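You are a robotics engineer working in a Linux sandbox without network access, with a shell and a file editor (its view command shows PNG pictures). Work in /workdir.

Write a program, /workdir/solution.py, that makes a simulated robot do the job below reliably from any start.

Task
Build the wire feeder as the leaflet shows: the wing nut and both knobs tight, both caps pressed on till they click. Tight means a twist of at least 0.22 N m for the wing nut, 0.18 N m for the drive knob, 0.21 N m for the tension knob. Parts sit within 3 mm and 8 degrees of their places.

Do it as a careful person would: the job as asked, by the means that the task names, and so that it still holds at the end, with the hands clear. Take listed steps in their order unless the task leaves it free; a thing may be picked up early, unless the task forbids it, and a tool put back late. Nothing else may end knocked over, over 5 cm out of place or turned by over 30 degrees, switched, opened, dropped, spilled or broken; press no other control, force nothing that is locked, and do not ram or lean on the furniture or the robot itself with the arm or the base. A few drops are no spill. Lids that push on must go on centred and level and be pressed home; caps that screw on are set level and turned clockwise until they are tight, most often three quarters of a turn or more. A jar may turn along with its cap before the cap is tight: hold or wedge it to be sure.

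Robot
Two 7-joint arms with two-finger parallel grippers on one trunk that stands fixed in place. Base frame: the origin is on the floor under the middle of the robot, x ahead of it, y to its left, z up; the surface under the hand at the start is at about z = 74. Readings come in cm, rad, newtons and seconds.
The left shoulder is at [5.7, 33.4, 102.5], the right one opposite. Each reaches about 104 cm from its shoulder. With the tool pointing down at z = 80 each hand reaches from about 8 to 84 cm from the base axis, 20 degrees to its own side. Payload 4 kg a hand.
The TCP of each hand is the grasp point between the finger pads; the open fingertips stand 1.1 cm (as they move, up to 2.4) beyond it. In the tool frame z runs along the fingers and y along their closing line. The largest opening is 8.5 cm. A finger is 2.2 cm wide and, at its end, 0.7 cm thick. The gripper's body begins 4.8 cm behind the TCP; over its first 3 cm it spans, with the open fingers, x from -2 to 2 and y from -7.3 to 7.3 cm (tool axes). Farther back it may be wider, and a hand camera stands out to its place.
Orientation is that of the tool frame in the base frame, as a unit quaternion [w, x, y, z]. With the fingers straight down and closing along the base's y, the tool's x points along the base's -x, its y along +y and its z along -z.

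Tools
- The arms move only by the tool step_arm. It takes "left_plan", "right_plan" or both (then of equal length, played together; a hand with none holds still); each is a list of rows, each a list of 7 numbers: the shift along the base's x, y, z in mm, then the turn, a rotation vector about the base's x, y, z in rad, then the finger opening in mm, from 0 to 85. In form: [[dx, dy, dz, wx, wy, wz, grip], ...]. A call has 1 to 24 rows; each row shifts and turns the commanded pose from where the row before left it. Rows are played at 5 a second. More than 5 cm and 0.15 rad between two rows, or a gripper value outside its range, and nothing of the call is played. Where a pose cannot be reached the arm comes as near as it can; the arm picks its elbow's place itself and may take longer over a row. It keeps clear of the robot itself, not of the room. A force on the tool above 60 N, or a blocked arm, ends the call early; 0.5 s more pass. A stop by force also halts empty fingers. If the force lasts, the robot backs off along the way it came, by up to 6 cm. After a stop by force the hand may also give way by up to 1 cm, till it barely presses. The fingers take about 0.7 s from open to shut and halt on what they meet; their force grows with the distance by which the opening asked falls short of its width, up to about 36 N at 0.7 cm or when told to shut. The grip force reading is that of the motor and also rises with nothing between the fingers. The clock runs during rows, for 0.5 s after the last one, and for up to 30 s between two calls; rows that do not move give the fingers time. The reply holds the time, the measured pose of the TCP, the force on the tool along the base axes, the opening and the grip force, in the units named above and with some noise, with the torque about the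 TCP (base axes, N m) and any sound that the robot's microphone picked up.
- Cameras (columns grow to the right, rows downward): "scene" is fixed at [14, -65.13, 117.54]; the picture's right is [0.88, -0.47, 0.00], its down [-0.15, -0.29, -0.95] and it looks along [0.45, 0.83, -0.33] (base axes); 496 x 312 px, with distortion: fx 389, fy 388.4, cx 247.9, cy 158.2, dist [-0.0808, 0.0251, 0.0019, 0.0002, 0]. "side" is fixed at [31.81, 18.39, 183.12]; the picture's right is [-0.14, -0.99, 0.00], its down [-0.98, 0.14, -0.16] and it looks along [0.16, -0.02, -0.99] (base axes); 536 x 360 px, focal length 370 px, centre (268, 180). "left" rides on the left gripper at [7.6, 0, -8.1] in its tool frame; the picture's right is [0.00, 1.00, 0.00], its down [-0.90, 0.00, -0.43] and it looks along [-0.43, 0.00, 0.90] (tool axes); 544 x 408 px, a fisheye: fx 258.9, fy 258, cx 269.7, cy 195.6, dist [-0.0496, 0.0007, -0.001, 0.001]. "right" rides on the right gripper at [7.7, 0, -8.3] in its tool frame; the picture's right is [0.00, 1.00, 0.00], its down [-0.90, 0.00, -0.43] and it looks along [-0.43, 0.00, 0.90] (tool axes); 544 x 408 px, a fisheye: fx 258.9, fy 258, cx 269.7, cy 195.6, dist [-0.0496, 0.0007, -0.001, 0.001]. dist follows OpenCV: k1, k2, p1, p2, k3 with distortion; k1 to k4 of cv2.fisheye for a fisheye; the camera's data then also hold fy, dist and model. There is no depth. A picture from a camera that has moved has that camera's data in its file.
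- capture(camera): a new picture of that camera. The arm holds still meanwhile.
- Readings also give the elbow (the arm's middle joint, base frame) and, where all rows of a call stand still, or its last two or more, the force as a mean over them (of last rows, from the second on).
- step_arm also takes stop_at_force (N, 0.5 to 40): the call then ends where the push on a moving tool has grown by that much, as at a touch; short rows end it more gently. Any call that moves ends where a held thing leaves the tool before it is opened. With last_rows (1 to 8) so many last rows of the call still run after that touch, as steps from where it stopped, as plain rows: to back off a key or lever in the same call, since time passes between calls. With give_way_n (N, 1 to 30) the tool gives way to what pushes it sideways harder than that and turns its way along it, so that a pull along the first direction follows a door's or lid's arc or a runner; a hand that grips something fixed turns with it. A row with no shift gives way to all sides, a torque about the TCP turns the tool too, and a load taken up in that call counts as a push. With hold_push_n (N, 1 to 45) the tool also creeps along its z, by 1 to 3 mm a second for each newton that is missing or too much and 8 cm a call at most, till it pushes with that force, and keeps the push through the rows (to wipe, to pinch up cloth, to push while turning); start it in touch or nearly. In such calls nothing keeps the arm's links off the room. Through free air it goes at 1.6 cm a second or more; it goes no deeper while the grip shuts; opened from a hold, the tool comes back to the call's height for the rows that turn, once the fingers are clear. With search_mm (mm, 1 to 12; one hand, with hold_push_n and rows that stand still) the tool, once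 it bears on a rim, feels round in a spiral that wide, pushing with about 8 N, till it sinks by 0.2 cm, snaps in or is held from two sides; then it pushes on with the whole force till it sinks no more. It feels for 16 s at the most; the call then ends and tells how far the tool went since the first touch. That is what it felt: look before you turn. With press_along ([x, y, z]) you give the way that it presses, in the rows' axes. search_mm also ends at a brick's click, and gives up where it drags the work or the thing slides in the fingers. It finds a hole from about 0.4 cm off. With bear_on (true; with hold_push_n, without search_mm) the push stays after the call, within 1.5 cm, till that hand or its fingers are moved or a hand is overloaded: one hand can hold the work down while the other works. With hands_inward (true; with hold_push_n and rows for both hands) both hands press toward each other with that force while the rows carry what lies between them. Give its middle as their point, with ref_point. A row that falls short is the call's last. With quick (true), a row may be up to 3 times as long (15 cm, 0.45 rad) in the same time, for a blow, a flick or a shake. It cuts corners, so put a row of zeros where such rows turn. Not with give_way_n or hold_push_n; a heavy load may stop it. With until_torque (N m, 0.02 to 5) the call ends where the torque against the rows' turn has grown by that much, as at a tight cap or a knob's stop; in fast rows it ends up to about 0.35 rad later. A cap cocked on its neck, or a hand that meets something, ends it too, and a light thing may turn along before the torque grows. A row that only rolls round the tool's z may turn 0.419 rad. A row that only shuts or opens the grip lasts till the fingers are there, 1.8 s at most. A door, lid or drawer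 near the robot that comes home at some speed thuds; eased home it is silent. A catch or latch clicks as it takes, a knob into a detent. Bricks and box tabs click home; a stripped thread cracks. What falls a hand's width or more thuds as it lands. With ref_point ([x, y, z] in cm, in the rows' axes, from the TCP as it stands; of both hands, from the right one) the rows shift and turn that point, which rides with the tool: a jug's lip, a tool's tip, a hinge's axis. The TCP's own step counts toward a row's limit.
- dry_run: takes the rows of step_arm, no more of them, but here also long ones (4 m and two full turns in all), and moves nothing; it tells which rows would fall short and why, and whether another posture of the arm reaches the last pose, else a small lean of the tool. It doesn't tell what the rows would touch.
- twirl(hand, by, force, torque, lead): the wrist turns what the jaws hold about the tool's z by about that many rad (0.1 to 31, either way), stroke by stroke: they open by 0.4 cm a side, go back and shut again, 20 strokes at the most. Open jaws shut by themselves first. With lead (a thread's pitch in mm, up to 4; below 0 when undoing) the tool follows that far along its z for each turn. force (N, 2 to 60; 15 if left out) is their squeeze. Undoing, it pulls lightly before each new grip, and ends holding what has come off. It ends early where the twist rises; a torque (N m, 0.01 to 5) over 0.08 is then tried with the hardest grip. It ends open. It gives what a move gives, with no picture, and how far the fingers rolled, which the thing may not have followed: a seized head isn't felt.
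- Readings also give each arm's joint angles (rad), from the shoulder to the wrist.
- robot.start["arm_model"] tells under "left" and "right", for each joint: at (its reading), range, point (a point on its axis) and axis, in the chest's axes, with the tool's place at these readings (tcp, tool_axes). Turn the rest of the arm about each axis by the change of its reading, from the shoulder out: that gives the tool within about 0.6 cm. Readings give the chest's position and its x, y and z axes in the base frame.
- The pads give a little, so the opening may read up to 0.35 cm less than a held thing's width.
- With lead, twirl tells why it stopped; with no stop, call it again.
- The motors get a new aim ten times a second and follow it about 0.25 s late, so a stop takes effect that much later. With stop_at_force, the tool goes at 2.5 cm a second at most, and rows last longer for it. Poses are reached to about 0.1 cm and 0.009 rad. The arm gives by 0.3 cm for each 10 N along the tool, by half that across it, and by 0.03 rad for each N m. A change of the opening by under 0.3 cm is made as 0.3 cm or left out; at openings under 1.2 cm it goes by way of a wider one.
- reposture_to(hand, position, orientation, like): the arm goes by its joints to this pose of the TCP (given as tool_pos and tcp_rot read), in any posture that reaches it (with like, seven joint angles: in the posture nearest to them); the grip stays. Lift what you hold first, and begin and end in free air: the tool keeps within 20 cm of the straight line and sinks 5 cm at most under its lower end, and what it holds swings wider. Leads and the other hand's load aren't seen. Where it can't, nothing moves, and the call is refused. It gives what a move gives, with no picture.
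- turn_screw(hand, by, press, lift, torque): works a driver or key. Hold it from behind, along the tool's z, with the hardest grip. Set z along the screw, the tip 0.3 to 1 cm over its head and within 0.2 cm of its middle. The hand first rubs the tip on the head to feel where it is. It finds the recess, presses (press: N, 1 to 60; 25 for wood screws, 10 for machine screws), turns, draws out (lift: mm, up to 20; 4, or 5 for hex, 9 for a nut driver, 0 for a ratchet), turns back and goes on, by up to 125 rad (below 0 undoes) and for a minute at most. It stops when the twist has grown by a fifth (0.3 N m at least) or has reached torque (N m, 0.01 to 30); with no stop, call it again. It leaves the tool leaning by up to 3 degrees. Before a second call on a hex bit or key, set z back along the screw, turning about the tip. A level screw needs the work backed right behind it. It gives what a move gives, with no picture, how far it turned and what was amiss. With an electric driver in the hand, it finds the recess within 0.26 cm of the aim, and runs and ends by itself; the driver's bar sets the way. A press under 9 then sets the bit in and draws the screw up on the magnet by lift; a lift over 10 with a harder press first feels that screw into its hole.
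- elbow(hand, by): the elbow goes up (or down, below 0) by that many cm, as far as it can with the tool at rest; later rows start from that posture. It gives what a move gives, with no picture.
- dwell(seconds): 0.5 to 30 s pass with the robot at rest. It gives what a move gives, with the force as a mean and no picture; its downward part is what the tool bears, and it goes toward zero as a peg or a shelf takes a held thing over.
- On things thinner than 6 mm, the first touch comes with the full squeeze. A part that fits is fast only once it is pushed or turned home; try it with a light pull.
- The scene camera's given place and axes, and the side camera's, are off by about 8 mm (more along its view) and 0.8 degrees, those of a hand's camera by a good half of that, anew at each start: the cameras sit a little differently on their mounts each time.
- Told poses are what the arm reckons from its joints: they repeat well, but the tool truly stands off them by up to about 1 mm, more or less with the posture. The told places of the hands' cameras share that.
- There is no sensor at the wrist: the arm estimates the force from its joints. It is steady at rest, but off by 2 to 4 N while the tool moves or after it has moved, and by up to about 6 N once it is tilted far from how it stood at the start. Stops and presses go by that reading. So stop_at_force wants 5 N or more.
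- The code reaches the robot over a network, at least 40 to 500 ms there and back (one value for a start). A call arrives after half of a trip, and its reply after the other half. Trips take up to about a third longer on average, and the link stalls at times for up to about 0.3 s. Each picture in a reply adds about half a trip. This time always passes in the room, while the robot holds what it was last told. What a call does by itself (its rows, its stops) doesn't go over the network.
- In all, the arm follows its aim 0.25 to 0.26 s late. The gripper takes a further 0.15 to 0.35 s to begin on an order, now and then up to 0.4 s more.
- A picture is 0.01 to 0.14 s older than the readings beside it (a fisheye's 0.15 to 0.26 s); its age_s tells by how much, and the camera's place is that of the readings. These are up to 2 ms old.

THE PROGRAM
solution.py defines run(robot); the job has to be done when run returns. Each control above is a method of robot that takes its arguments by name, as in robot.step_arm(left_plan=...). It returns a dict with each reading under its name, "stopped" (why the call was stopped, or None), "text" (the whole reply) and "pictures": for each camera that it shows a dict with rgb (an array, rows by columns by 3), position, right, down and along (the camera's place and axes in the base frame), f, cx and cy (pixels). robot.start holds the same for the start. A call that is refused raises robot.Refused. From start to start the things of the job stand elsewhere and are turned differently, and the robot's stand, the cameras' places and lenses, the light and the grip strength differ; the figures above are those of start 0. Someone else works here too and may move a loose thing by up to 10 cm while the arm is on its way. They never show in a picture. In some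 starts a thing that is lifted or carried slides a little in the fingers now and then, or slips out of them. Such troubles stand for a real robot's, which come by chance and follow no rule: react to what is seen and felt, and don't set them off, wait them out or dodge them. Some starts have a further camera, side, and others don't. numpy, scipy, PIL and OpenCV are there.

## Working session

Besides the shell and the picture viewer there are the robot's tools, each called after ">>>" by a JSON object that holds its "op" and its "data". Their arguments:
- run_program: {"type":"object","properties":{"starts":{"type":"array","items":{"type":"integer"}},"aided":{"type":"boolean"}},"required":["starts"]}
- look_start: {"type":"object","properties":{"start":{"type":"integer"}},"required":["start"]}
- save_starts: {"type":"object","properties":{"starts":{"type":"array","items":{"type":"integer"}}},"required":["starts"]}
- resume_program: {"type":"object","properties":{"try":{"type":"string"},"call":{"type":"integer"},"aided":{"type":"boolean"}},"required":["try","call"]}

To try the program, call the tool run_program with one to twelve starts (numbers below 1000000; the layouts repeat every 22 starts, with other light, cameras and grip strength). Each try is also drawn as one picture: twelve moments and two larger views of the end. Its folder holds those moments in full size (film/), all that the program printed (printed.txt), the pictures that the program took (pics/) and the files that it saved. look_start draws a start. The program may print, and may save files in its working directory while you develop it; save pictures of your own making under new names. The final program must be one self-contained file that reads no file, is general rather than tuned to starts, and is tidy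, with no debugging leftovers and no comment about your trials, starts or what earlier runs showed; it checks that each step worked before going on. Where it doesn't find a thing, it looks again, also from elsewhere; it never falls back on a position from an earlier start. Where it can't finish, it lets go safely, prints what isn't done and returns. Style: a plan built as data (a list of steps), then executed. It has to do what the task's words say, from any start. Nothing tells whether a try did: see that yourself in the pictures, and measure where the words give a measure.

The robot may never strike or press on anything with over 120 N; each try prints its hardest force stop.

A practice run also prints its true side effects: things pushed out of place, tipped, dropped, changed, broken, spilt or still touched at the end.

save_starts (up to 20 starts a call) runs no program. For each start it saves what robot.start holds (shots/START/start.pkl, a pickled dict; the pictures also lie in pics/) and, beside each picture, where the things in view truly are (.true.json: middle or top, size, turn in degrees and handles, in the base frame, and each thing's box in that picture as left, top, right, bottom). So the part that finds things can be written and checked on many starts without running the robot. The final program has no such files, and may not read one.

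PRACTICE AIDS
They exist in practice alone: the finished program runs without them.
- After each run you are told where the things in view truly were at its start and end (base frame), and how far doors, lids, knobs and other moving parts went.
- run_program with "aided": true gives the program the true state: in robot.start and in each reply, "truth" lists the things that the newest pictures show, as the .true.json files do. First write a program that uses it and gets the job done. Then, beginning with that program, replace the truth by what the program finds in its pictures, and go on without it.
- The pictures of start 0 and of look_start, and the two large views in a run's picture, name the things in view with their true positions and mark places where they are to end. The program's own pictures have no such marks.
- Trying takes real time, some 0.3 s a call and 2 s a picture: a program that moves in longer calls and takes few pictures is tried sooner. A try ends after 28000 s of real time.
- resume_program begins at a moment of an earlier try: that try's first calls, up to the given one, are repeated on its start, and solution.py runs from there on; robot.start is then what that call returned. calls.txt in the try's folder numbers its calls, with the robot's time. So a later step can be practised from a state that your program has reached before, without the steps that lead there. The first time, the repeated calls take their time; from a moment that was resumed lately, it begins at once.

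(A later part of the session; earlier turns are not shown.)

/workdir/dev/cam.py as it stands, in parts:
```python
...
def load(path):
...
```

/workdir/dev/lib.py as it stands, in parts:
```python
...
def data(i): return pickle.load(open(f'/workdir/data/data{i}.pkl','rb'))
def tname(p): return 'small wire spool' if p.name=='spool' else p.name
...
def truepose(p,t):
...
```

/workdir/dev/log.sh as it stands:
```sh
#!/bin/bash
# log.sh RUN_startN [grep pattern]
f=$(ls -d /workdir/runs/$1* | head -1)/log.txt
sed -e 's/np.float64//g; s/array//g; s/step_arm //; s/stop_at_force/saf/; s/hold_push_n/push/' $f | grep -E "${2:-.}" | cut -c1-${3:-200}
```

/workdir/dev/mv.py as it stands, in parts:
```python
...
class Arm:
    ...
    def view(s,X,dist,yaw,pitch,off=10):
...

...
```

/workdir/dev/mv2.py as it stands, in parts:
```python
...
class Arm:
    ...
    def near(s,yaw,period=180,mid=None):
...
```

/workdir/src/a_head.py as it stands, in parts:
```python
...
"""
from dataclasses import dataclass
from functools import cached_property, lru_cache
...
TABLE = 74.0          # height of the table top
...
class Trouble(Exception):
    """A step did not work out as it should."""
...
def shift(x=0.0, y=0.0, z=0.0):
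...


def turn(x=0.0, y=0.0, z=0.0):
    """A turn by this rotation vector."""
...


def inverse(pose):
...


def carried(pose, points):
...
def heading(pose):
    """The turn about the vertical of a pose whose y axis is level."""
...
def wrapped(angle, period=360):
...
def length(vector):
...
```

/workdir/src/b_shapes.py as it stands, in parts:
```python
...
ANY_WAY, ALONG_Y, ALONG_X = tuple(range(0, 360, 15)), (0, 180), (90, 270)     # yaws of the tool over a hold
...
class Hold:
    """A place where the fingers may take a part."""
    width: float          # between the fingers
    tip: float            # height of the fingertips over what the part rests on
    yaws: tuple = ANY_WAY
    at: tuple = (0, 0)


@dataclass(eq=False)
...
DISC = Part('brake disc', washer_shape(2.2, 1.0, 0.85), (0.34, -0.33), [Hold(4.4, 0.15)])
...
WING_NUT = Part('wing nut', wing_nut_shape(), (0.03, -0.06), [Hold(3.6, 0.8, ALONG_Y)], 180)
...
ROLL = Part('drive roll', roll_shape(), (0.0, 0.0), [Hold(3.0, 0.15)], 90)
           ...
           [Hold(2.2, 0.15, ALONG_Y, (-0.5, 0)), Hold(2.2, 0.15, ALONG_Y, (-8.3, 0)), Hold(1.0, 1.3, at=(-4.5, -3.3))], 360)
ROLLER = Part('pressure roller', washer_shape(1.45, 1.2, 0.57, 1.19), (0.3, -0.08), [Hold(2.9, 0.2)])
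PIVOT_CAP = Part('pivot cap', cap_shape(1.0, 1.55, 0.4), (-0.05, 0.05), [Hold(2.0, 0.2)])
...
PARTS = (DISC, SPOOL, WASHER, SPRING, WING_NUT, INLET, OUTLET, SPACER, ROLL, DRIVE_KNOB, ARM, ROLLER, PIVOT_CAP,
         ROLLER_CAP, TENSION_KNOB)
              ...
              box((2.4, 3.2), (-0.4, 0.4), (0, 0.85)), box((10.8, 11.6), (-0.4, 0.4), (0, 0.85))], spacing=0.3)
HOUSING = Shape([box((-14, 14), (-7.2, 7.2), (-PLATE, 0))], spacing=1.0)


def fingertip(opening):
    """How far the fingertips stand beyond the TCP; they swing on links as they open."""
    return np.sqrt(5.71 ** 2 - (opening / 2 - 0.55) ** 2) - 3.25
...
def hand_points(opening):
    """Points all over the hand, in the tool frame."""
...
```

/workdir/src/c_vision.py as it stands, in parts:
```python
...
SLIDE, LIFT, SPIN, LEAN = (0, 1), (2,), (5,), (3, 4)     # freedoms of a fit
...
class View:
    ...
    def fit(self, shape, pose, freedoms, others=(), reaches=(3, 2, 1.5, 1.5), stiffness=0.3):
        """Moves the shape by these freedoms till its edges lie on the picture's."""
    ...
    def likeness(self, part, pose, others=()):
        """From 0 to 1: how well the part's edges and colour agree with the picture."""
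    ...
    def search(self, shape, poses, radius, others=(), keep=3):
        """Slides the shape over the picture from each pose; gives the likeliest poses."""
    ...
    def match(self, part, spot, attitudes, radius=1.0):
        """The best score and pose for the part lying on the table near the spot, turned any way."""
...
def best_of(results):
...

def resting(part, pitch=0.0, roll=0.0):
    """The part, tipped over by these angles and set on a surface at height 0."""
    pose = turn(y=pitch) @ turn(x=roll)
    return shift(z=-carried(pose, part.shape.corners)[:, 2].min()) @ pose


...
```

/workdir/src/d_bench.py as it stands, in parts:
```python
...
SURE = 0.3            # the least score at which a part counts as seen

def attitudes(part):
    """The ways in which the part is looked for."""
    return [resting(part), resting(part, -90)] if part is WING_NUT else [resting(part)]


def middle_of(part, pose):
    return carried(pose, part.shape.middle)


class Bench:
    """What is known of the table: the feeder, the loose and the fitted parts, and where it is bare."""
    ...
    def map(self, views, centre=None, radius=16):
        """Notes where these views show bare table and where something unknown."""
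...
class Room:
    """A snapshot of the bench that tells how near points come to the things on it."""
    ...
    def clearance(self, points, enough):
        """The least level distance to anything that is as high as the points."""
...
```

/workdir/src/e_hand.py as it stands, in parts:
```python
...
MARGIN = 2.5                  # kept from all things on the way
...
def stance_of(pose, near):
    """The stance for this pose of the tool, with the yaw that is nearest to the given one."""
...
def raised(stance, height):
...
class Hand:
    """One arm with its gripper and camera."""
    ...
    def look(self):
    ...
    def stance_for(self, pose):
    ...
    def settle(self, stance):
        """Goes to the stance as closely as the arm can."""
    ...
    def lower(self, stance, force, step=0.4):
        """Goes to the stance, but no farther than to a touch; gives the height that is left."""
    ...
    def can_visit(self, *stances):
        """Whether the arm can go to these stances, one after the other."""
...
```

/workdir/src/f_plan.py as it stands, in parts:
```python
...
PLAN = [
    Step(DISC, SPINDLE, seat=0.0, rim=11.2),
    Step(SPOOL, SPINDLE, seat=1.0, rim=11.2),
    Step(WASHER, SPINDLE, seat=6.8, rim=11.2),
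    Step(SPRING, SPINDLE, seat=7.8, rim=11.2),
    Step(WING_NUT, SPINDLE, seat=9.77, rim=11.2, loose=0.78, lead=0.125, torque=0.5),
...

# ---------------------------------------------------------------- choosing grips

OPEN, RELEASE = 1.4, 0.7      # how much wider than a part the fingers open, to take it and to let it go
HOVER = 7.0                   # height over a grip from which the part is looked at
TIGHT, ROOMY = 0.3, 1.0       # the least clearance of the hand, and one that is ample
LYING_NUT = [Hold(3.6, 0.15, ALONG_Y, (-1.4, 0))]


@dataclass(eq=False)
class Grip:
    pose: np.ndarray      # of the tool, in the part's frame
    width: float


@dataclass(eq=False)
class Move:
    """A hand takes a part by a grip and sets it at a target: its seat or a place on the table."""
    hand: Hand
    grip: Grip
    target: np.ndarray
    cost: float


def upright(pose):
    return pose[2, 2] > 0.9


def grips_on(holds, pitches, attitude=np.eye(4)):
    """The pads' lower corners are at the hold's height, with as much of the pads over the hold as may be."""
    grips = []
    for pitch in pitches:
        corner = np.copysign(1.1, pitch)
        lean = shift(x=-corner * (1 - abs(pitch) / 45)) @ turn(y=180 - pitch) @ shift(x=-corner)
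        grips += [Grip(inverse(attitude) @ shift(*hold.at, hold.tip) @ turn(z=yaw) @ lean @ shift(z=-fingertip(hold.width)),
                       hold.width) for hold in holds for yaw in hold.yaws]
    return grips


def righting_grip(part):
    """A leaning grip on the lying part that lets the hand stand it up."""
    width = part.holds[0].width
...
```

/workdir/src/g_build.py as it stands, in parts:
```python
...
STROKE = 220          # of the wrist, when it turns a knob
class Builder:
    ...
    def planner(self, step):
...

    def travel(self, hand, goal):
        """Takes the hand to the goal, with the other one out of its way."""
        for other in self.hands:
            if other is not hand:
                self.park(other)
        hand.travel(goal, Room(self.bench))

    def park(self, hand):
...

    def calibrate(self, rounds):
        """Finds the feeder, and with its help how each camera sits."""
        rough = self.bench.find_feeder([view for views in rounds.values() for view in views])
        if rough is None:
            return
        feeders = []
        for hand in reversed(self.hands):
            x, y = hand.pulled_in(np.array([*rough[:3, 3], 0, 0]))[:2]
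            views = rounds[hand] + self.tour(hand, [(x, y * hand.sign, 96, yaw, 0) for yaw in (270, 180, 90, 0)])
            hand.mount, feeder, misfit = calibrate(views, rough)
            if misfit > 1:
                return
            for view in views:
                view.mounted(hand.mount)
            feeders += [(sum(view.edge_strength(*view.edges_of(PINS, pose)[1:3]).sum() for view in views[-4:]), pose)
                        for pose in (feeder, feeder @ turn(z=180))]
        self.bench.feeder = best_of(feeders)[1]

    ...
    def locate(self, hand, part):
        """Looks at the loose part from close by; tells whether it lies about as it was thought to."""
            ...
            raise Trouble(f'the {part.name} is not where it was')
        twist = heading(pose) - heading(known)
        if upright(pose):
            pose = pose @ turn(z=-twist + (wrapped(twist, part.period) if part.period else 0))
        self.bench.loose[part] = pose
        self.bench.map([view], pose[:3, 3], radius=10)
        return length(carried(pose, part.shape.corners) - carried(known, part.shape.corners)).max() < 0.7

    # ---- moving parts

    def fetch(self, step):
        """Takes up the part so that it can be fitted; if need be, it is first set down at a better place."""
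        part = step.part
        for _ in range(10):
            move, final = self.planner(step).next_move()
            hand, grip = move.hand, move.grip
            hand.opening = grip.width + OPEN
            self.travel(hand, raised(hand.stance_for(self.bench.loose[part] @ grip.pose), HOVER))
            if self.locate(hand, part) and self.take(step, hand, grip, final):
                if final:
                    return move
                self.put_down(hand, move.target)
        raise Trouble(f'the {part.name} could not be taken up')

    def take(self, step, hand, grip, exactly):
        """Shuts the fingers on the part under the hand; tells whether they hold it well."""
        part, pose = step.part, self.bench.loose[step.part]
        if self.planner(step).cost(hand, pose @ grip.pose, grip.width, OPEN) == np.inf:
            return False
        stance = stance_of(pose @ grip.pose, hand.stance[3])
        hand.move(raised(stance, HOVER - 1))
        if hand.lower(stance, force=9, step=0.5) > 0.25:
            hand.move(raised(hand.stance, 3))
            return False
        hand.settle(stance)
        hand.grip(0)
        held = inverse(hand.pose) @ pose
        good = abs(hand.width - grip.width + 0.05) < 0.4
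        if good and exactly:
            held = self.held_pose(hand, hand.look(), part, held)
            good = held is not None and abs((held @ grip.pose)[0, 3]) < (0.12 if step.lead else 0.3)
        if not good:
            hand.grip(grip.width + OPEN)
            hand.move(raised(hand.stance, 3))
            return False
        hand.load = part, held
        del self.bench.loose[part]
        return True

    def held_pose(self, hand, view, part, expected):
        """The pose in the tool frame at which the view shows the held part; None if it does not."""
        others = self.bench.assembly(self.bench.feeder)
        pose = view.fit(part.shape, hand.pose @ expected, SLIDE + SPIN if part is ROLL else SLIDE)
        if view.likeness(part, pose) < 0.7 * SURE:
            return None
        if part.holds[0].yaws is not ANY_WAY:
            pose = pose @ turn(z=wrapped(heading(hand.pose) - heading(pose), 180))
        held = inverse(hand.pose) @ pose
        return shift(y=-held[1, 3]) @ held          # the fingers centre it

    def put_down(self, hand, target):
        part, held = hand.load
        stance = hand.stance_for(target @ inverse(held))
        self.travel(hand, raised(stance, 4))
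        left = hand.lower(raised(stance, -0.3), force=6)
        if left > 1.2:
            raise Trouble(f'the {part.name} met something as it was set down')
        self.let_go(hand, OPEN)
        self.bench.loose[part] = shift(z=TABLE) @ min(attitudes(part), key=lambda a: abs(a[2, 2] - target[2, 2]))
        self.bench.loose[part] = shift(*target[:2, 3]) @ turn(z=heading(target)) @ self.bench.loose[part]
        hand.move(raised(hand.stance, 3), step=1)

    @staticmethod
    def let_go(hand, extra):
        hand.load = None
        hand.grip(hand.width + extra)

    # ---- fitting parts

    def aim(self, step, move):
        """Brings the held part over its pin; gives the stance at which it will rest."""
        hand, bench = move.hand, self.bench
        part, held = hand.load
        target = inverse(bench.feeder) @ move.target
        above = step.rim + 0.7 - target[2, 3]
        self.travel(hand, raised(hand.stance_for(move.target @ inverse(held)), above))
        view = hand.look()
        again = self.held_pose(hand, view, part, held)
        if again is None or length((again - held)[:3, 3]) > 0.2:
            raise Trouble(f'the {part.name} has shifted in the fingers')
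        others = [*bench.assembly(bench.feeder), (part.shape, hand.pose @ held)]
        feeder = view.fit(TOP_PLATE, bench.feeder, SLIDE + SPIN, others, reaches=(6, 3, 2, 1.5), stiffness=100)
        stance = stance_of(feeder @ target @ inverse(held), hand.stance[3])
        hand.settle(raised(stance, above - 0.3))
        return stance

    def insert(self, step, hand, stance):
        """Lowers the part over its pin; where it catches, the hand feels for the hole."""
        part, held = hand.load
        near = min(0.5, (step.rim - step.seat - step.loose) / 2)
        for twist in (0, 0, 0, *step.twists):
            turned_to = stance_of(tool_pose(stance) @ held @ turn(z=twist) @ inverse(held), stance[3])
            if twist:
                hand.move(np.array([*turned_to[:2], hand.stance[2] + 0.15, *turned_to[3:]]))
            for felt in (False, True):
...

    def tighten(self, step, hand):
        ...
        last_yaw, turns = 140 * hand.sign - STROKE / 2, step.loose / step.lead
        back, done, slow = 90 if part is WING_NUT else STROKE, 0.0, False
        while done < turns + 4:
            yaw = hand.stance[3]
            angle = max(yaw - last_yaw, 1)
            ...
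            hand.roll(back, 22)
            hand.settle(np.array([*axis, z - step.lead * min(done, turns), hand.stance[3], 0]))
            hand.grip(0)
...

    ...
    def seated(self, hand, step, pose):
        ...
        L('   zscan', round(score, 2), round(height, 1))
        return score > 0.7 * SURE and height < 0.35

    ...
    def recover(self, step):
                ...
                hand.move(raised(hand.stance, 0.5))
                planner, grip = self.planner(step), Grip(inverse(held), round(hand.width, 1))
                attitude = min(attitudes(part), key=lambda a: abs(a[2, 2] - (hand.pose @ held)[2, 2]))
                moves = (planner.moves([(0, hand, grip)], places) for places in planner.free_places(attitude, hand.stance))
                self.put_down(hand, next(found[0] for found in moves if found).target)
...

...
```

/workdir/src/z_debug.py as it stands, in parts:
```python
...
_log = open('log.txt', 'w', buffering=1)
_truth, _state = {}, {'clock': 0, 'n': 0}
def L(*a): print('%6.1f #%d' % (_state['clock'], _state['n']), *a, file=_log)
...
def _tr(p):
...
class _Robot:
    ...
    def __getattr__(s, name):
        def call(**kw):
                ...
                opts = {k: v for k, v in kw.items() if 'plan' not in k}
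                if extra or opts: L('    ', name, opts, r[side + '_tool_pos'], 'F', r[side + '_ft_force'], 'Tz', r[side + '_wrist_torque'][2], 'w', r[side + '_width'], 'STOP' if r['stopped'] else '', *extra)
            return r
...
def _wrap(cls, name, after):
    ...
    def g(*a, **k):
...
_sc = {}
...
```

```bash
cd /workdir; python3 - <<'E'
import re
def sub(f,a,b,n=1):
    s=open(f).read(); assert a in s,(f,a); open(f,'w').write(s.replace(a,b,n))
f='src/b_shapes.py'
sub(f,"""    at: tuple = (0, 0)
""","""    at: tuple = (0, 0)
    asides: tuple = (0,)  # how far the part may sit from the middle of the pads
""")
sub(f,"[Hold(2.9, 0.2)])","[Hold(2.9, 0.15, asides=(0.7, -0.7))])")
sub(f,"spacing=1.0)\n\n\n\n@lru","spacing=1.0)\n\n\n@lru")
f='src/c_vision.py'
s=open(f).read()
a=s.index('def resting('); b=s.index('def calibrate(')
s=s[:a]+s[b:]
open(f,'w').write(s)
f='src/d_bench.py'
s=open(f).read()
a=s.index('def attitudes('); b=s.index('def middle_of(')
s=s[:a]+'''def resting(part, attitude):
    """The part, turned like this and set on a surface at height 0."""
    return shift(z=-carried(attitude, part.shape.corners)[:, 2].min()) @ attitude


def attitudes(part):
    """The ways in which the part is looked for."""
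    lying = [turn(y=-90) @ turn(z=roll) for roll in (0, 19, -19)] if part is WING_NUT else []
    return [resting(part, attitude) for attitude in (np.eye(4), *lying)]


def attitude_of(part, pose):
    """The attitude that is nearest to the pose's."""
    return max(attitudes(part), key=lambda attitude: attitude[2, :3] @ pose[2, :3])


def settled(part, pose):
    """The pose at which the part comes to rest on the table."""
    return shift(*pose[:2, 3], TABLE) @ turn(z=heading(pose)) @ attitude_of(part, pose)


'''+s[b:]
open(f,'w').write(s)
f='src/f_plan.py'
s=open(f).read()
a=s.index('# ---------------------------------------------------------------- choosing grips')
s=s[:a]+'''# ---------------------------------------------------------------- choosing grips

OPEN, RELEASE = 1.4, 0.7      # how much wider than a part the fingers open, to take it and to let it go
HOVER = 7.0                   # height over a grip from which the part is looked at
TIGHT, ROOMY = 0.3, 1.0       # the least clearance of the hand, and one that is ample
PITCHES = (0, 10, -10, 20, -20, 30, -30, 40, -40)
BACK, FORTH = -57, 33         # the pitches between which the hand swings to stand a part up


@dataclass(frozen=True, eq=False)
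class Grip:
    """A way to hold a part that rests in some attitude."""
    hold: Hold
    yaw: float
    pitch: float
    aside: float
    attitude: np.ndarray

    @cached_property
    def pose(self):
        """Of the tool, in the part's frame. The pads' lower corners are at the hold's height."""
        corner = np.copysign(1.1, self.pitch)
        lean = shift(x=self.aside - corner * (1 - abs(self.pitch) / 60)) @ turn(y=180 - self.pitch)
        place = shift(*self.hold.at, self.hold.tip) @ turn(z=self.yaw)
        return inverse(self.attitude) @ place @ lean @ shift(-corner, 0, -fingertip(self.hold.width))


@dataclass(eq=False)
class Move:
    """A hand holds a part by a grip and sets it at a target: its seat or a place on the table."""
    hand: Hand
    grip: Grip
    target: np.ndarray
    cost: float
    seats: bool = False
    then: 'Move' = None       # follows at once, with the grip shifted while the part lies between the fingers


def upright(pose):
    return pose[2, 2] > 0.9


def grips_on(holds, pitches, attitude=np.eye(4)):
    return [Grip(hold, yaw, pitch, aside, attitude)
            for pitch in pitches for hold in holds for yaw in hold.yaws for aside in hold.asides]


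def lying_hold(part):
    """The hold across the part when it lies on its side, with its top toward -x."""
    hold = part.holds[0]
    return Hold(hold.width, 0.13, ALONG_Y, (-(hold.tip + part.shape.corners[:, 2].max()) / 2, 0))


def swung(part, grip):
    """The attitude in which the part ends when the hand swings it up as far as it can."""
    angle = grip.pitch - BACK if grip.yaw == 0 else FORTH - grip.pitch
    return resting(part, turn(y=min(angle, 90)) @ grip.attitude)


class Planner:
    """Finds the moves that bring a step's part toward its seat."""

    def __init__(self, hands, bench, step, rng, whim):
        self.hands, self.bench, self.step, self.part = hands, bench, step, step.part
        self.room = Room(bench, without=[step.part])
        self.rng, self.whim = rng, whim      # after a failure, chance has a say in the choice
        self.clearances = {}

    def cost(self, hand, pose, width, extra, reserve=0.0):
        """Of going down to this pose of the tool, with the fingers that much wider than the part."""
        stance = hand.stance_for(pose)
        effort = max(hand.effort(stance, reserve), hand.effort(raised(stance, HOVER + 2), reserve))
        if effort == np.inf:
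            return effort
        key = (*pose[:3].round(2).ravel() + 0.0, width, extra)
        if key not in self.clearances:
            points = np.vstack([hand_points(width), hand_points(round(width + extra, 1))])
            self.clearances[key] = self.room.clearance(carried(pose, points), ROOMY)
        return effort + 8 * (ROOMY - self.clearances[key]) if self.clearances[key] >= TIGHT else np.inf

    def picks(self, pose, grips, reserve=0.0):
        """The hands and grips that can take the part at this pose, with their costs; the best come first."""
        picks = [(self.cost(hand, pose @ grip.pose, grip.hold.width, OPEN + reserve / 2, reserve), hand, grip)
                 for grip in grips for hand in self.hands]
        return sorted((pick for pick in picks if pick[0] < np.inf), key=lambda pick: pick[0])

    def moves(self, picks, targets, seats=False):
        """The moves that can be made of these picks and targets; the best come first."""
        extra = RELEASE if seats else OPEN
        moves = [Move(hand, grip, target, cost + self.cost(hand, target @ grip.pose, grip.hold.width, extra), seats)
                 for cost, hand, grip in picks for target in targets]
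        return sorted((move for move in moves if move.cost < np.inf), key=lambda move: move.cost + self.whim * self.rng.random())

    def fittings(self, pose, reserve=0.0):
        """The moves from this pose straight to the seat."""
        seat = self.bench.feeder @ self.step.pose @ shift(z=self.step.loose)
        targets = [seat @ turn(z=yaw) for yaw in range(0, 360, self.part.period or 15)]
        grips = grips_on(self.part.holds[:1], (28, -28) if self.part is DISC else (0,))
        moves = self.moves(self.picks(pose, grips, reserve), targets, seats=True)
        high = self.step.rim - self.step.seat + MARGIN + 1
        return [m for m in moves if m.hand.effort(raised(m.hand.stance_for(m.target @ m.grip.pose), high)) < np.inf]

    def free_places(self, attitude, near):
        """Poses for the part on bare table, for each spot a list of them; the nearest spots come first."""
        spots = np.mgrid[32:74:2.5, -42:45:2.5].reshape(2, -1).T
        spots = spots[np.argsort(length(spots - near[:2]) + 10 * self.whim * self.rng.random(len(spots)))]
        centred = shift(*-middle_of(self.part, attitude)[:2], TABLE + 0.01) @ attitude
        points = np.vstack(self.part.shape.skins)[::3]
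        for spot in spots:
            if self.room.clearance(np.array([[*spot, TABLE]]), 4) > 3:
                poses = [shift(*spot) @ turn(z=yaw) @ centred for yaw in range(0, 360, 15)]
                yield [pose for pose in poses if self.room.clearance(carried(pose, points), 3) > 2.5]

    def stagings(self, picks, attitude, near):
        """Moves to a place on the table from which the part can go to its seat."""
        for places in self.free_places(attitude, near) if picks else ():
            verdicts = {}
            for move in self.moves(picks, places):
                key = id(move.target) if self.part.period in (180, 360) else 0
                if key not in verdicts:
                    verdicts[key] = bool(self.fittings(settled(self.part, move.target), reserve=2))
                if verdicts[key]:
                    yield move
                    break

    def rightings(self, pose):
        """Moves that stand the lying part up: in one swing where the first grip allows that, else with a second grip."""
        part, attitude = self.part, attitude_of(self.part, pose)
        picks = self.picks(pose, grips_on([lying_hold(part)], (*PITCHES, -50), attitude))
        for pick in sorted(picks, key=lambda pick: pick[0] + 60 * (1 - swung(part, pick[2])[2, 2])):
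            if swung(part, pick[2])[2, 2] > 0.88:
                yield from islice(self.stagings([pick], swung(part, pick[2]), pose[:3, 3]), 3)
        for cost, hand, grip in picks:
            second = replace(grip, pitch=FORTH - 3 if grip.yaw == 0 else BACK + 5)
            for move in self.stagings([(cost, hand, second)], swung(part, second), pose[:3, 3]):
                lying = shift(*move.target[:2, 3], TABLE + 0.01) @ turn(z=heading(move.target)) @ attitude
                if all(self.cost(hand, lying @ g.pose, g.hold.width, RELEASE, reserve=2) < np.inf for g in (grip, second)):
                    yield Move(hand, grip, lying, cost, then=move)

    def options(self):
        """The moves that may come next; the best come first."""
        pose = self.bench.loose[self.part]
        if upright(pose):
            yield from self.fittings(pose)[:8]
            yield from self.stagings(self.picks(pose, grips_on(self.part.holds, PITCHES))[:24], np.eye(4), pose[:3, 3])
        else:
            yield from self.rightings(pose)
'''
open(f,'w').write(s)
sub('src/a_head.py','from dataclasses import dataclass','from dataclasses import dataclass, replace')

f='src/g_build.py'
s=open(f).read()
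a=s.index('    # ---- moving parts'); b=s.index('    # ---- fitting parts')
s=s[:a]+'''    # ---- moving parts

    def choose(self, step):
        """The best move that the arm can really make."""
        for move in islice(self.planner(step).options(), 20):
            self.make_way(move.hand)
            poses = [self.bench.loose[step.part] @ move.grip.pose, move.target @ move.grip.pose]
            if move.then:
                poses += [move.target @ move.then.grip.pose, move.then.target @ move.then.grip.pose]
            if move.hand.can_visit(*map(move.hand.stance_for, poses)):
                return move
        raise Trouble(f'no way to take the {step.part.name} was found')

    def fetch(self, step):
        """Takes up the part so that it can be fitted; if need be, it is first set down at a better place."""
        part = step.part
        for _ in range(10):
            move = self.choose(step)
            hand = move.hand
            hand.opening = move.grip.hold.width + OPEN
            self.travel(hand, raised(hand.stance_for(self.bench.loose[part] @ move.grip.pose), HOVER))
            if self.locate(hand, part) and self.take(step, move):
                if move.seats:
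                    return move
                if move.then:
                    self.set_down(hand, move.target)
                    self.shift_grip(hand, move.grip, move.then.grip)
                    move = move.then
                self.put_down(hand, move.target)
        raise Trouble(f'the {part.name} could not be taken up')

    def take(self, step, move):
        """Shuts the fingers on the part under the hand; tells whether they hold it well."""
        hand, grip, part, pose = move.hand, move.grip, step.part, self.bench.loose[step.part]
        if self.planner(step).cost(hand, pose @ grip.pose, grip.hold.width, OPEN) == np.inf:
            return False
        stance = stance_of(pose @ grip.pose, hand.stance[3])
        hand.move(raised(stance, HOVER - 1))
        if hand.lower(stance, force=9, step=0.5) > 0.25:
            hand.move(raised(hand.stance, 3))
            return False
        hand.settle(stance)
        hand.grip(0)
        held = inverse(hand.pose) @ pose
        good = abs(hand.width - grip.hold.width + 0.05) < 0.4
        if good and move.seats:
            held = self.held_pose(hand, hand.look(), part, held)
            good = held is not None and abs((held @ grip.pose)[0, 3]) < (0.15 if step.lead else 0.3)
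        if not good:
            hand.grip(grip.hold.width + OPEN)
            hand.move(raised(hand.stance, 3))
            return False
        hand.load = part, held
        del self.bench.loose[part]
        return True

    @staticmethod
    def held_pose(hand, view, part, expected):
        """The pose in the tool frame at which the view shows the held part; None if it does not."""
        freedoms = SLIDE + SPIN if part is ROLL else SLIDE
        starts = [hand.pose @ expected, *view.search(part.shape, [hand.pose @ expected], 0.8)]
        fits = [view.fit(part.shape, pose, freedoms) for pose in starts]
        score, pose = best_of((view.likeness(part, pose), pose) for pose in fits)
        if score < 0.7 * SURE:
            return None
        if part.holds[0].yaws is not ANY_WAY:
            pose = pose @ turn(z=wrapped(heading(hand.pose) - heading(pose), 180))
        return inverse(hand.pose) @ pose

    def set_down(self, hand, target):
        """Lowers the held part onto the table."""
        part, held = hand.load
        stance = hand.stance_for(target @ inverse(held))
        self.travel(hand, raised(stance, 4))
        if hand.lower(raised(stance, -0.3), force=6, step=0.3) > 1.2:
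            raise Trouble(f'the {part.name} met something as it was set down')

    def put_down(self, hand, target):
        part = hand.load[0]
        self.set_down(hand, target)
        self.let_go(hand, OPEN)
        self.bench.loose[part] = settled(part, target)
        hand.move(raised(hand.stance, 3), step=1)

    def shift_grip(self, hand, old, new):
        """Swings the hand about the lying part, with the fingers so close to it that it cannot roll away."""
        part, held = hand.load
        pose = hand.pose @ held
        pose = shift(z=TABLE + old.attitude[2, 3] - pose[2, 3]) @ pose
        self.let_go(hand, 0.3)
        hand.move(*(stance_of(pose @ replace(old, pitch=pitch).pose, hand.stance[3])
                    for pitch in np.linspace(old.pitch, new.pitch, 20)))
        hand.grip(0)
        if abs(hand.width - new.hold.width) > 0.4:
            raise Trouble(f'the {part.name} got away between the fingers')
        hand.load = part, inverse(hand.pose) @ pose

    @staticmethod
    def let_go(hand, extra):
        hand.load = None
        hand.grip(hand.width + extra)

'''+s[b:]
s=s.replace('''    def travel(self, hand, goal):
        """Takes the hand to the goal, with the other one out of its way."""
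        for other in self.hands:
            if other is not hand:
                self.park(other)
        hand.travel(goal, Room(self.bench))
''','''    def make_way(self, hand):
        for other in self.hands:
            if other is not hand:
                self.park(other)

    def travel(self, hand, goal):
        self.make_way(hand)
        hand.travel(goal, Room(self.bench))
''')
s=s.replace("""            hand.settle(np.array([*axis, z - step.lead * min(done, turns), hand.stance[3], 0]))""","""            hand.settle(np.array([*axis, z - step.lead * min(done, turns) - deeper, hand.stance[3], 0]))""")
s=s.replace("""        back, done, slow = 90 if part is WING_NUT else STROKE, 0.0, False
""","""        back, done, slow = 90 if part is WING_NUT else STROKE, 0.0, False
        deeper = 0.55 if part is WING_NUT else 0.0
""")
s=s.replace("""                planner, grip = self.planner(step), Grip(inverse(held), round(hand.width, 1))
                attitude = min(attitudes(part), key=lambda a: abs(a[2, 2] - (hand.pose @ held)[2, 2]))
""","""                planner, grip = self.planner(step), self.move.grip
                attitude = attitude_of(part, hand.pose @ held)
""")
s=s.replace("            move = self.choose(step)\n","            move = self.move = self.choose(step)\n")
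s=s.replace("return score > 0.7 * SURE and height < 0.35","return score > 0.7 * SURE and height < 0.45")
open(f,'w').write(s)

f='src/z_debug.py'
s=open(f).read()
s=re.sub(r"_wrap\(Planner, 'next_move'.*\n","""_wrap(Builder, 'choose', lambda r, t, b, s: L(s.part.name.upper(), 'plan %.1fs' % t, r.hand.side, 'final' if r.seats else 'stage', 'cost %.1f' % r.cost, r.hand.stance_for(b.bench.loose[s.part] @ r.grip.pose), r.hand.stance_for(r.target @ r.grip.pose), r.then and r.hand.stance_for(r.then.target @ r.then.grip.pose) if r.then else ''))\n""",s)
s=re.sub(r"_wrap\(Builder, 'take'.*\n","""_wrap(Builder, 'take', lambda r, t, b, s, m: L('  take', r, 'w', m.hand.width))\n""",s)
s=re.sub(r"_wrap\(Builder, 'held_pose'.*\n","""_wrap(Builder, 'held_pose', lambda r, t, h, v, p, e: L('  held', _sc['like'], None if r is None else ((r - e)[:3, 3], middle_of(p, h.pose @ r), round(heading(h.pose @ r), 1)), _tr(p)))\nBuilder.held_pose = staticmethod(Builder.held_pose)\n""",s)
s=s.replace("""                if extra or opts:""","""                print('%6.1f #%d' % (_state['clock'], _state['n']), name, opts, [np.sum(v, 0)[:6] if 'plan' in k else '' for k, v in kw.items()][0], len(kw.get(side + '_plan', ())), r[side + '_tool_pos'], 'F', r[side + '_ft_force'], 'T', r[side + '_wrist_torque'], 'w', r[side + '_width'], r[side + '_grip_force'], *extra, file=_all)
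                if extra or opts:""")
s=s.replace("_truth, _state =","_all = open('all.txt', 'w', buffering=1)\n_truth, _state =")
open(f,'w').write(s)
E
dev/mk.sh; cat dev/t_nut.py | head -30; cat dev/t_survey.py
```

```text
1527 solution.py
exec(open('/workdir/dev/lib.py').read())
for d in views('019',tag='locate',part='wing nut')[:7]:
    v,t=d['v'],d['t']; P=shift(*OFF)@truepose(WING_NUT,t); c=middle_of(WING_NUT,P)
    r=[]
    for roll in(-30,-22,-15,-8,0,8,15,22,30):
        A=turn(y=-90)@turn(z=roll); A=shift(z=-carried(A,WING_NUT.shape.corners)[:,2].min())@A
        s,Q=v.match(WING_NUT,c,[A],1.0); r.append('%.2f/%d'%(s,wrapped(heading(Q)-heading(P))))
    print(*r)
# lateral offsets of pads and part
for d in views('019',tag='take aim'):
    v=d['v']; u,n=v.pixels_and_normals(v.tool,*pad_edges(v.opening)); t,ok=v.nearest_edges(u,n,4)
    e=((t-u)[:,0]).reshape(6,6); p=d['p']
    pose=d['known'] if d['tag']=='take' else v.tool@d['held']
    f=inverse(v.tool)@v.fit(p.shape,pose,SLIDE)
    print(d['side'][0],d['tag'],d['part'][:9].ljust(9),'%.2f'%v.opening,np.median(e[[0,2,3,5]],axis=1).round(1),'y %.2f'%f[1,3],end=' | ' if d['tag']=='take' else '\n')
exec(open('/workdir/dev/lib.py').read())
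cal=pickle.load(open('/workdir/data/cal.pkl','rb')); ims=[]; S={}
for i in STARTS:
    D=data(i); T={}
    for d in D[:8]:
        for t in d['truth']: T[t['name']]=t
    t0=time.time(); B=Bench(); f=B.find_feeder([mkview(d) for d in D if d['tag']=='survey']); F=cal[i,'left'][1]
    V=[mkview(d,cal[i,d['side']][0]) for d in D if d['tag']=='survey']; t1=time.time()
    B.feeder=F; log=[]; ag=B.agreed
    def agreed(p,s): r=ag(p,s); log.append((p,r[0],s[0][1])); return r
    B.agreed=agreed; B.sight(V); t2=time.time(); B.map(V); t3=time.time()
    bad=[(p.name,None if p not in B.loose else middle_of(p,B.loose[p])-T[tname(p)]['centre']) for p in PARTS if p not in B.loose or length(middle_of(p,B.loose[p])-T[tname(p)]['centre'])>.4 or (p.period and abs(wrapped(heading(B.loose[p])-heading(truepose(p,T[tname(p)])),90 if p is ROLL else 360))>10)]
    for p in PARTS:
        c=np.array(T[tname(p)]['centre'])
        S.setdefault(p.name,[]).append([max([s for q,s,x in log if q is p and (length((x-c)[:2])<2.5)==k],default=0) for k in(True,False)])
    print(i,f[:2,3]-F[:2,3],round(wrapped(heading(f)+90,180),1),len(log),np.round([t1-t0,t2-t1,t3-t2],1),bad)
    im=np.dstack([np.clip(128+B.gap*12,0,255)*(B.gap>0)+(B.gap<=0)*30]*3).astype(np.uint8)
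    for p,P in B.loose.items(): cv2.circle(im,tuple(B.cell_of(middle_of(p,P)).astype(int)),4,(0,0,255),-1)
    ims.append(im[::-1,::-1][:,40:-30])
for n,s in S.items(): s=np.array(s); print(n.ljust(16),s[:,0].min().round(2),s[:,1].max().round(2),(s[:,0]-s[:,1]).min().round(2))
sheet(ims,4)
```

```bash
cd /workdir; cat > dev/t_plan.py <<'E'
exec(open('/workdir/dev/lib.py').read())
import re,ast
class R: start=data(1)[0]['read']|{'text':'','stopped':None}
def layouts():
    out={}
    for l in open('/workdir/dump.txt'):
        if l.startswith('START'): cur=out[int(l.split()[1])]={}
        else:
            m=re.match(r'\s+([a-z ]+) (\[.*?\]) (\[.*?\]) (\S+) (\S+)',l); cur[m[1]]=dict(centre=np.array(eval(m[2])),yaw=float(m[4]),tilt=float(m[5]))
    return out
BASEY={0:14,3:-6,6:4,10:-6,11:-1,13:-1,19:4}
for i,T in layouts().items():
    if len(sys.argv)>1 and str(i) not in sys.argv[1:]: continue
    B=Bench(); B.gap[:]=20
    B.loose={p:truepose(p,T[tname(p)]) for p in PARTS if tname(p) in T}
    for p in B.loose: B.loose[p]=settled(p,B.loose[p])
    best=None
    for y in (14,9,4,-1,-6):
        B.feeder=shift(57,y,78.8)@turn(z=-90)
        d=min(max(abs(P[0,3]-57)-7.2,abs(P[1,3]-y)-14)-p.shape.size[0]/3 for p,P in B.loose.items()); best=max(best or (d,y),(d,y))
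    B.feeder=shift(57,BASEY.get(i,best[1]),78.8)@turn(z=-90)
    H=[Hand(R,s) for s in('left','right')]; o=[]; t0=time.time()
    for st in PLAN:
        if st.part not in B.loose: o.append('?'); B.fitted[st.part]=st.pose; continue
        s=''
        for k in range(4):
            m=next(Planner(H,B,st,np.random.default_rng(0),0).options(),None)
            if m is None: s+='FAIL:'+st.part.name; B.fitted[st.part]=st.pose; del B.loose[st.part]; break
            s+=m.hand.side[0]+('%d'%m.grip.pitch if m.grip.pitch and not m.seats else '')+('f' if st.part is WING_NUT and not m.seats and m.grip.yaw else '')+('~' if m.then else '')
            if m.seats: B.fitted[st.part]=inverse(B.feeder)@m.target@shift(z=-st.loose); del B.loose[st.part]; s+='(%.0f)'%m.cost if m.cost>7 else ''; break
            B.loose[st.part]=settled(st.part,(m.then or m).target)
        o.append(s)
    print(i,'%.0fs'%(time.time()-t0),*o)
E
python3 dev/t_plan.py
```

```text
0 2s l l l l l20l r l l r r l r l l-10l r-10r
1 2s l l l l l-50fl l r r l l r-10r l l-10l r r
2 2s l l l l l30l r r r r r r-20r l-10l l-10l r l
3 3s l l l l-10l r-50fr r r r r r-10r r-30r r r r-10r r-10r
4 1s l l l l-10l l20l l r l r l l r l l l
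5 1s l l l l l30l l r r r l l r r r r-10r
6 2s l l l l l-50fl l r r-10r r-10r l l-10l r r r r
7 2s l l l l l-20~l r r r r r r r r r l
8 2s l l l l lf~l l r l r r r-10r r r-10r r r-10r
9 5s l l l l r-30~l r-10r r-10r r r r r-10r r r l-10l r
10 2s l l l l l30l r r r r r rr r r r-10r r
11 2s l l l l r~r r r r r l-10l r r r r r
12 3s l l l l l-10~l r r r r-10r r l-10r r r l r
13 4s l l r l l20l r r r-10r r l r r r r-10r l-20r
14 10s l l l r l30l r r r-20r r r l-10r r r r r-20r
15 4s l l l rl l~l l r l r r r-10l r r-10r r r
16 4s l l l-20l l l-30~l r-30l r r r FAIL:drive knob FAIL:pressure arm r r FAIL:roller cap l-10l
17 2s l l l l l20l r r r r r r-10r(9) r r l-10l r-10r
18 3s l l l l-10l r-50fl l r r r-10r l rr(9) r r r r
19 3s l l l l-10l r30l r r r r r-20r ll r r r r-10r
```

```bash
cd /workdir; awk '/^START 16/,/^START 17/' dump.txt | cut -c1-120; ls shots/16 shots/16/pics
```

```text
START 16 ['scene', 'right', 'left', 'side'] [54.93, 31.24, 100.07] [44.38, -12.07, 110.21] [-0.0, -0.01, 102.49]
    brake disc [77.7, 29.2, 74.5] [4.4, 4.4, 1.0] -24.0 0 [74.0, 75.0] []
    brake spring [67.0, 36.2, 75.0] [1.8, 1.7, 2.0] -153.0 0 [74.0, 76.0] []
    drive knob [52.8, 22.3, 75.4] [2.6, 2.6, 2.8] 113.0 0 [74.0, 76.8] []
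    drive roll [44.4, -20.8, 74.6] [3.0, 3.0, 1.2] -165.0 0 [74.0, 75.2] []
    inlet guide [85.1, 3.0, 75.3] [3.6, 1.6, 2.6] 12.0 0 [74.0, 76.6] []
    magnet [57.5, 52.0, 75.7] [3.2, 3.2, 3.5] -90.0 0 [74.0, 77.5] []
    outlet guide [43.4, -14.9, 75.3] [4.0, 1.6, 2.6] 138.0 0 [74.0, 76.6] []
    pivot cap [67.3, -11.6, 74.8] [2.0, 2.0, 1.6] -133.0 0 [74.0, 75.5] []
    pressure arm [52.0, -1.2, 75.5] [10.9, 5.4, 3.0] -72.0 0 [74.0, 77.0] []
    pressure roller [61.0, -11.0, 74.6] [2.9, 2.9, 1.2] 158.0 0 [74.0, 75.2] []
    roller cap [48.7, 7.3, 74.7] [1.7, 1.7, 1.4] -93.0 0 [74.0, 75.4] []
    shaft spacer [74.8, -22.3, 74.5] [2.2, 2.2, 1.0] 46.0 0 [74.0, 75.0] []
    small wire spool [52.8, 31.9, 76.9] [10.0, 10.0, 5.8] 1.0 0 [74.0, 79.8] []
    spool washer [86.4, 35.0, 74.5] [3.6, 3.6, 1.0] -99.0 0 [74.0, 75.0] []
    tension knob [79.2, 12.9, 75.5] [3.2, 3.2, 3.0] -107.0 0 [74.0, 77.0] []
    wing nut [87.2, 18.5, 74.8] [3.6, 1.7, 2.1] 54.0 90 [74.0, 75.7] []
START 17 ['scene', 'right', 'left', 'side'] [44.39, 11.92, 105.71] [46.53, -28.04, 101.73] [0.01, 0.02, 102.47]
shots/16:
pics
start.pkl

shots/16/pics:
000_left.json
000_left.png
000_left.true.json
000_right.json
000_right.png
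000_right.true.json
000_scene.json
000_scene.png
000_scene.true.json
000_side.json
000_side.png
000_side.true.json
```

>>> {"op": "look_start", "data": {"start": 16}}

```text
clock: 0.0
left_tool_pos: [54.93, 31.24, 100.07]
left_tcp_rot: [0.0, -0.001, 1.0, 0.0]
left_ft_force: [0.0, 0.0, 0.0]
left_wrist_torque: [0.0, 0.0, 0.0]
left_width: 8.51
left_grip_force: 0.0
left_joint angles: [-0.572, 0.745, -1.192, 1.374, 0.684, 1.468, 2.555]
left_elbow: [29.11, 49.01, 133.81]
right_tool_pos: [44.38, -12.07, 110.21]
right_tcp_rot: [0.0, 0.0, 1.0, 0.0]
right_ft_force: [0.0, 0.0, 0.0]
right_wrist_torque: [0.0, 0.0, 0.0]
right_width: 8.51
right_grip_force: 0.1
right_joint angles: [0.148, 0.34, -0.518, 1.311, 0.168, 1.532, 2.494]
right_elbow: [19.71, -31.59, 142.21]
chest position: [-0.0, -0.01, 102.49]
chest axes: [[1.0, 0.0, 0.0], [0.0, 1.0, 0.0], [0.0, 0.0, 1.0]]
pictures: runs/020_start16/pics/000_scene.png, runs/020_start16/pics/000_right.png, runs/020_start16/pics/000_left.png, runs/020_start16/pics/000_side.png
```

View /workdir/runs/020_start16/pics/000_side.png

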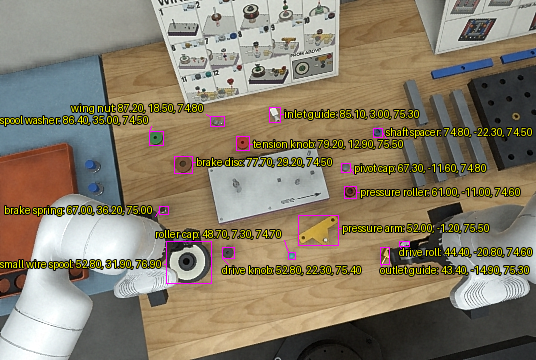

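>>> {"op": "run_program", "data": {"starts": [0,16], "aided": true}}

```text
start 0: the program ran to its end; ended at 1535 s after 815 calls; force stops 0; side effects: none; picture: runs/021_start0/film.png
truly, at the start (base frame, cm): brake disc middle [40.3, 30.3, 74.5], turned -179.0 degrees; small wire spool middle [56.2, 44.1, 76.9], turned -16.0 degrees; spool washer middle [69.3, 25.9, 74.5], turned -46.0 degrees; brake spring middle [46.9, 13.7, 75.0], turned 3.0 degrees; inlet guide middle [67.0, -16.9, 75.3], turned -168.0 degrees; outlet guide middle [48.8, -5.3, 75.3], turned -91.0 degrees; shaft spacer middle [44.7, 5.2, 74.5], turned 1.0 degrees; drive roll middle [52.6, -12.9, 74.6], turned 166.0 degrees; pressure arm middle [75.1, 13.4, 75.5], turned 118.0 degrees; pressure roller middle [63.0, -10.1, 74.6], turned 114.0 degrees; wing nut middle [66.9, 37.9, 74.8], turned 132.0 degrees; drive knob middle [69.9, -10.5, 75.4], turned 75.0 degrees; roller cap middle [71.2, 1.2, 74.7], turned -7.0 degrees; pivot cap middle [34.8, -2.1, 74.8], turned -73.0 degrees; tension knob middle [78.2, -13.6, 75.5], turned 135.0 degrees; feeder base middle [57.0, 14.0, 82.0], turned -90.0 degrees
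truly, at the end (base frame, cm): brake disc middle [57.1, 21.5, 79.3], turned -138.0 degrees; small wire spool middle [57.1, 21.5, 82.7], turned -40.0 degrees; spool washer middle [57.0, 21.4, 86.1], turned -70.0 degrees; brake spring middle [57.1, 21.4, 87.5], turned -38.0 degrees; inlet guide middle [57.0, 11.9, 80.1], turned -90.0 degrees; outlet guide middle [57.0, 1.9, 80.1], turned -90.0 degrees; shaft spacer middle [55.5, 7.0, 79.3], turned -32.0 degrees; drive roll middle [55.5, 7.0, 80.4], turned 175.0 degrees; pressure arm middle [60.2, 6.9, 80.3], turned -91.0 degrees; pressure roller middle [63.0, -10.1, 74.6], turned 114.0 degrees; wing nut middle [57.0, 21.5, 89.6], turned -119.0 degrees; drive knob middle [55.5, 7.0, 82.4], turned 30.0 degrees; roller cap middle [71.2, 1.2, 74.7], turned -7.0 degrees; pivot cap middle [34.8, -2.1, 74.8], turned -73.0 degrees; tension knob middle [78.2, -13.6, 75.5], turned 135.0 degrees; magnet middle [47.5, 57.0, 75.7], turned -90.0 degrees
the pressure arm slipped out of the fingers
the pressure arm has shifted in the fingers
the right hand did not get to its place
the pressure arm was not found
the pressure arm was not found
the pressure arm was not found
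Not done: pressure arm, pressure roller, pivot cap, roller cap, tension knob

start 16: the program ran to its end; ended at 459 s after 222 calls; force stops 0; side effects: none; picture: runs/021_start16/film.png
truly, at the start (base frame, cm): brake disc middle [77.7, 29.2, 74.5], turned -24.0 degrees; small wire spool middle [52.8, 31.9, 76.9], turned 1.0 degrees; spool washer middle [86.4, 35.0, 74.5], turned -99.0 degrees; brake spring middle [67.0, 36.2, 75.0], turned -153.0 degrees; inlet guide middle [85.1, 3.0, 75.3], turned 12.0 degrees; outlet guide middle [43.4, -14.9, 75.3], turned 138.0 degrees; shaft spacer middle [74.8, -22.3, 74.5], turned 46.0 degrees; drive roll middle [44.4, -20.8, 74.6], turned -165.0 degrees; pressure arm middle [52.0, -1.2, 75.5], turned -72.0 degrees; pressure roller middle [61.0, -11.0, 74.6], turned 158.0 degrees; wing nut middle [87.2, 18.5, 74.8], turned 54.0 degrees; drive knob middle [52.8, 22.3, 75.4], turned 113.0 degrees; roller cap middle [48.7, 7.3, 74.7], turned -93.0 degrees; pivot cap middle [67.3, -11.6, 74.8], turned -133.0 degrees; tension knob middle [79.2, 12.9, 75.5], turned -107.0 degrees; magnet middle [57.5, 52.0, 75.7], turned -90.0 degrees
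truly, at the end (base frame, cm): brake disc middle [66.9, 16.5, 79.3], turned -24.0 degrees; small wire spool middle [67.0, 16.6, 82.7], turned -14.0 degrees; spool washer middle [67.0, 16.5, 86.1], turned -101.0 degrees; brake spring middle [66.9, 16.6, 87.6], turned 177.0 degrees; inlet guide middle [85.1, 3.0, 75.3], turned 12.0 degrees; outlet guide middle [43.4, -14.9, 75.3], turned 138.0 degrees; shaft spacer middle [74.8, -22.3, 74.5], turned 46.0 degrees; drive roll middle [44.4, -20.8, 74.6], turned -165.0 degrees; pressure arm middle [52.0, -1.2, 75.5], turned -72.0 degrees; pressure roller middle [61.0, -11.0, 74.6], turned 158.0 degrees; wing nut middle [51.2, 25.3, 74.7], turned 140.0 degrees; drive knob middle [52.8, 22.3, 75.4], turned 113.0 degrees; roller cap middle [48.7, 7.3, 74.7], turned -93.0 degrees; pivot cap middle [67.3, -11.6, 74.8], turned -133.0 degrees; tension knob middle [79.2, 12.9, 75.5], turned -107.0 degrees; magnet middle [57.5, 52.0, 75.7], turned -90.0 degrees
the brake spring has shifted in the fingers
the brake spring does not show in its seat
the wing nut slipped out of the fingers
no way to take the wing nut was found
no way to take the wing nut was found
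no way to take the wing nut was found
no way to take the wing nut was found
no way to take the wing nut was found
Not done: wing nut, inlet guide, outlet guide, shaft spacer, drive roll, drive knob, pressure arm, pressure roller, pivot cap, roller cap, tension knob
```

```bash
cd /workdir; dev/log.sh 021_start0 . 170 | grep -vE 'dry:|saf|until_torq|zscan|roll -|take True|locate True|aim plate' | tail -n +2 | sed -e 's/[()]//g' | awk '/WING NUT/,/INLET/ {print; next} /PRESSURE ARM/,/END/ {print}' | head -60
```

```text
 253.6 #143 WING NUT plan 0.0s left stage cost 4.9 [ 67.61  38.55  76.69 221.33  20.  ] [ 65.36  38.    76.46 180.   -57.  ] 
 281.0 #159 WING NUT plan 0.0s left final cost 0.7 [ 66.78  38.    77.12 180.     0.  ] [57.02 21.63 92.49 90.05  0.  ] 
 293.6 #168   held 0.53 [-0.09, -0.11,  0.  ], [66.71, 38.11, 75.  ], -179.2 TRUE [66.8, 38.0, 75.1] yaw 90.0 tilt 1
 299.9 #172   held 0.51 [-0.15,  0.01,  0.  ], [57.08, 21.83, 91.7 ], 90.2 TRUE [57.0, 21.6, 91.8] yaw -1.0 tilt 1
 304.6 #176   inserted [ 0.03 -0.02 -0.07  0.15  0.1 ]
 508.0 #290   seated True TRUE [57.0, 21.5, 89.6] yaw -119.0 tilt 0
 512.5 #292 INLET GUIDE plan 0.3s right stage cost 1.0 [  66.41  -17.08   77.75 -167.25    0.  ] [  66.32  -16.82   77.76 -195.      0.  ] 
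 875.4 #504 PRESSURE ARM plan 0.0s left final cost 4.2 [ 72.01  16.19  76.58 117.72   0.  ] [ 61.89   3.13  81.4  270.05   0.  ] 
 892.4 #515   held 0.8 [-0.02, -0.04, -0.  ], [75.16, 13.63, 75.5 ], 117.3 TRUE [75.2, 13.5, 75.5] yaw 117.0 tilt 0
 894.0 #516      {} [71.93, 16.22, 83.24] F [-0.5, 0.9, -0.8] Tz 0.0 w 0.0 STOP stopped in row 4 left hand: the held thing left the tool; the commanded pose is now the 
 894.0 #516   MOVE FAILED [ 71.99  16.27  84.13 117.33  -0.22] at [ 71.93  16.22  83.24 117.33  -0.11]
 894.0 #516 aim RAISED Trouble'the pressure arm slipped out of the fingers'
 955.2 #546 survey 2.0s [57.03 14.13 78.81] -89.95480135655188 missing []
 963.3 #549 PRESSURE ARM plan 0.0s left final cost 4.2 [ 72.45  16.38  76.58 115.21   0.  ] [ 61.89   3.13  81.4  270.05   0.  ] 
 979.1 #559   held 0.83 [-0.03, -0.09,  0.  ], [75.51, 13.86, 75.5 ], 115.6 TRUE [75.5, 13.6, 75.5] yaw 115.0 tilt 0
 990.6 #564   held 0.77 [ 0.14,  0.17, -0.  ], [60.44,  7.17, 83.53], -89.8 TRUE [60.4, 7.2, 83.5] yaw -90.0 tilt 0
 990.6 #564 aim RAISED Trouble'the pressure arm has shifted in the fingers'
1014.2 #575 PRESSURE ARM plan 0.0s right final cost 3.2 [  53.96  -11.13   76.58 -120.      0.  ] [ 61.89   3.13  81.4  -89.95   0.  ] 
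1027.8 #584   held 0.79 [ 0.05, -0.02,  0.  ], [54.58, -6.85, 75.5 ], -120.7 TRUE [54.5, -7.0, 75.5] yaw -121.0 tilt 0
1034.1 #588   held 0.67 [ 0.03,  0.04, -0.  ], [60.3 ,  6.95, 83.46], -89.8 TRUE [60.3, 6.8, 83.3] yaw -90.0 tilt 3
1057.3 #593      {'push': 8, 'search_mm': 4} [61.74, 3.17, 81.3] F [-4.3, -1.9, 8.3] Tz 0.22 w 2.2  the right tool went since the first touch: [-0.14, 0.03, -0.04]
1058.1 #594   inserted [-0.19  0.05 -0.06 -0.65  0.3 ]
1062.0 #596   MOVE FAILED [ 61.76   3.15  86.36 -90.49   0.24] at [ 61.52   3.33  85.54 -90.49   0.  ]
1215.3 #669 survey 5.3s [57.03 14.13 78.81] -89.95480135655188 missing ['pressure arm']
1369.9 #741 survey 5.4s [57.03 14.13 78.81] -89.95480135655188 missing ['pressure arm']
1523.6 #813 survey 5.6s [57.03 14.13 78.81] -89.95480135655188 missing ['pressure arm']
1535.0 #815 END cpu 38
```

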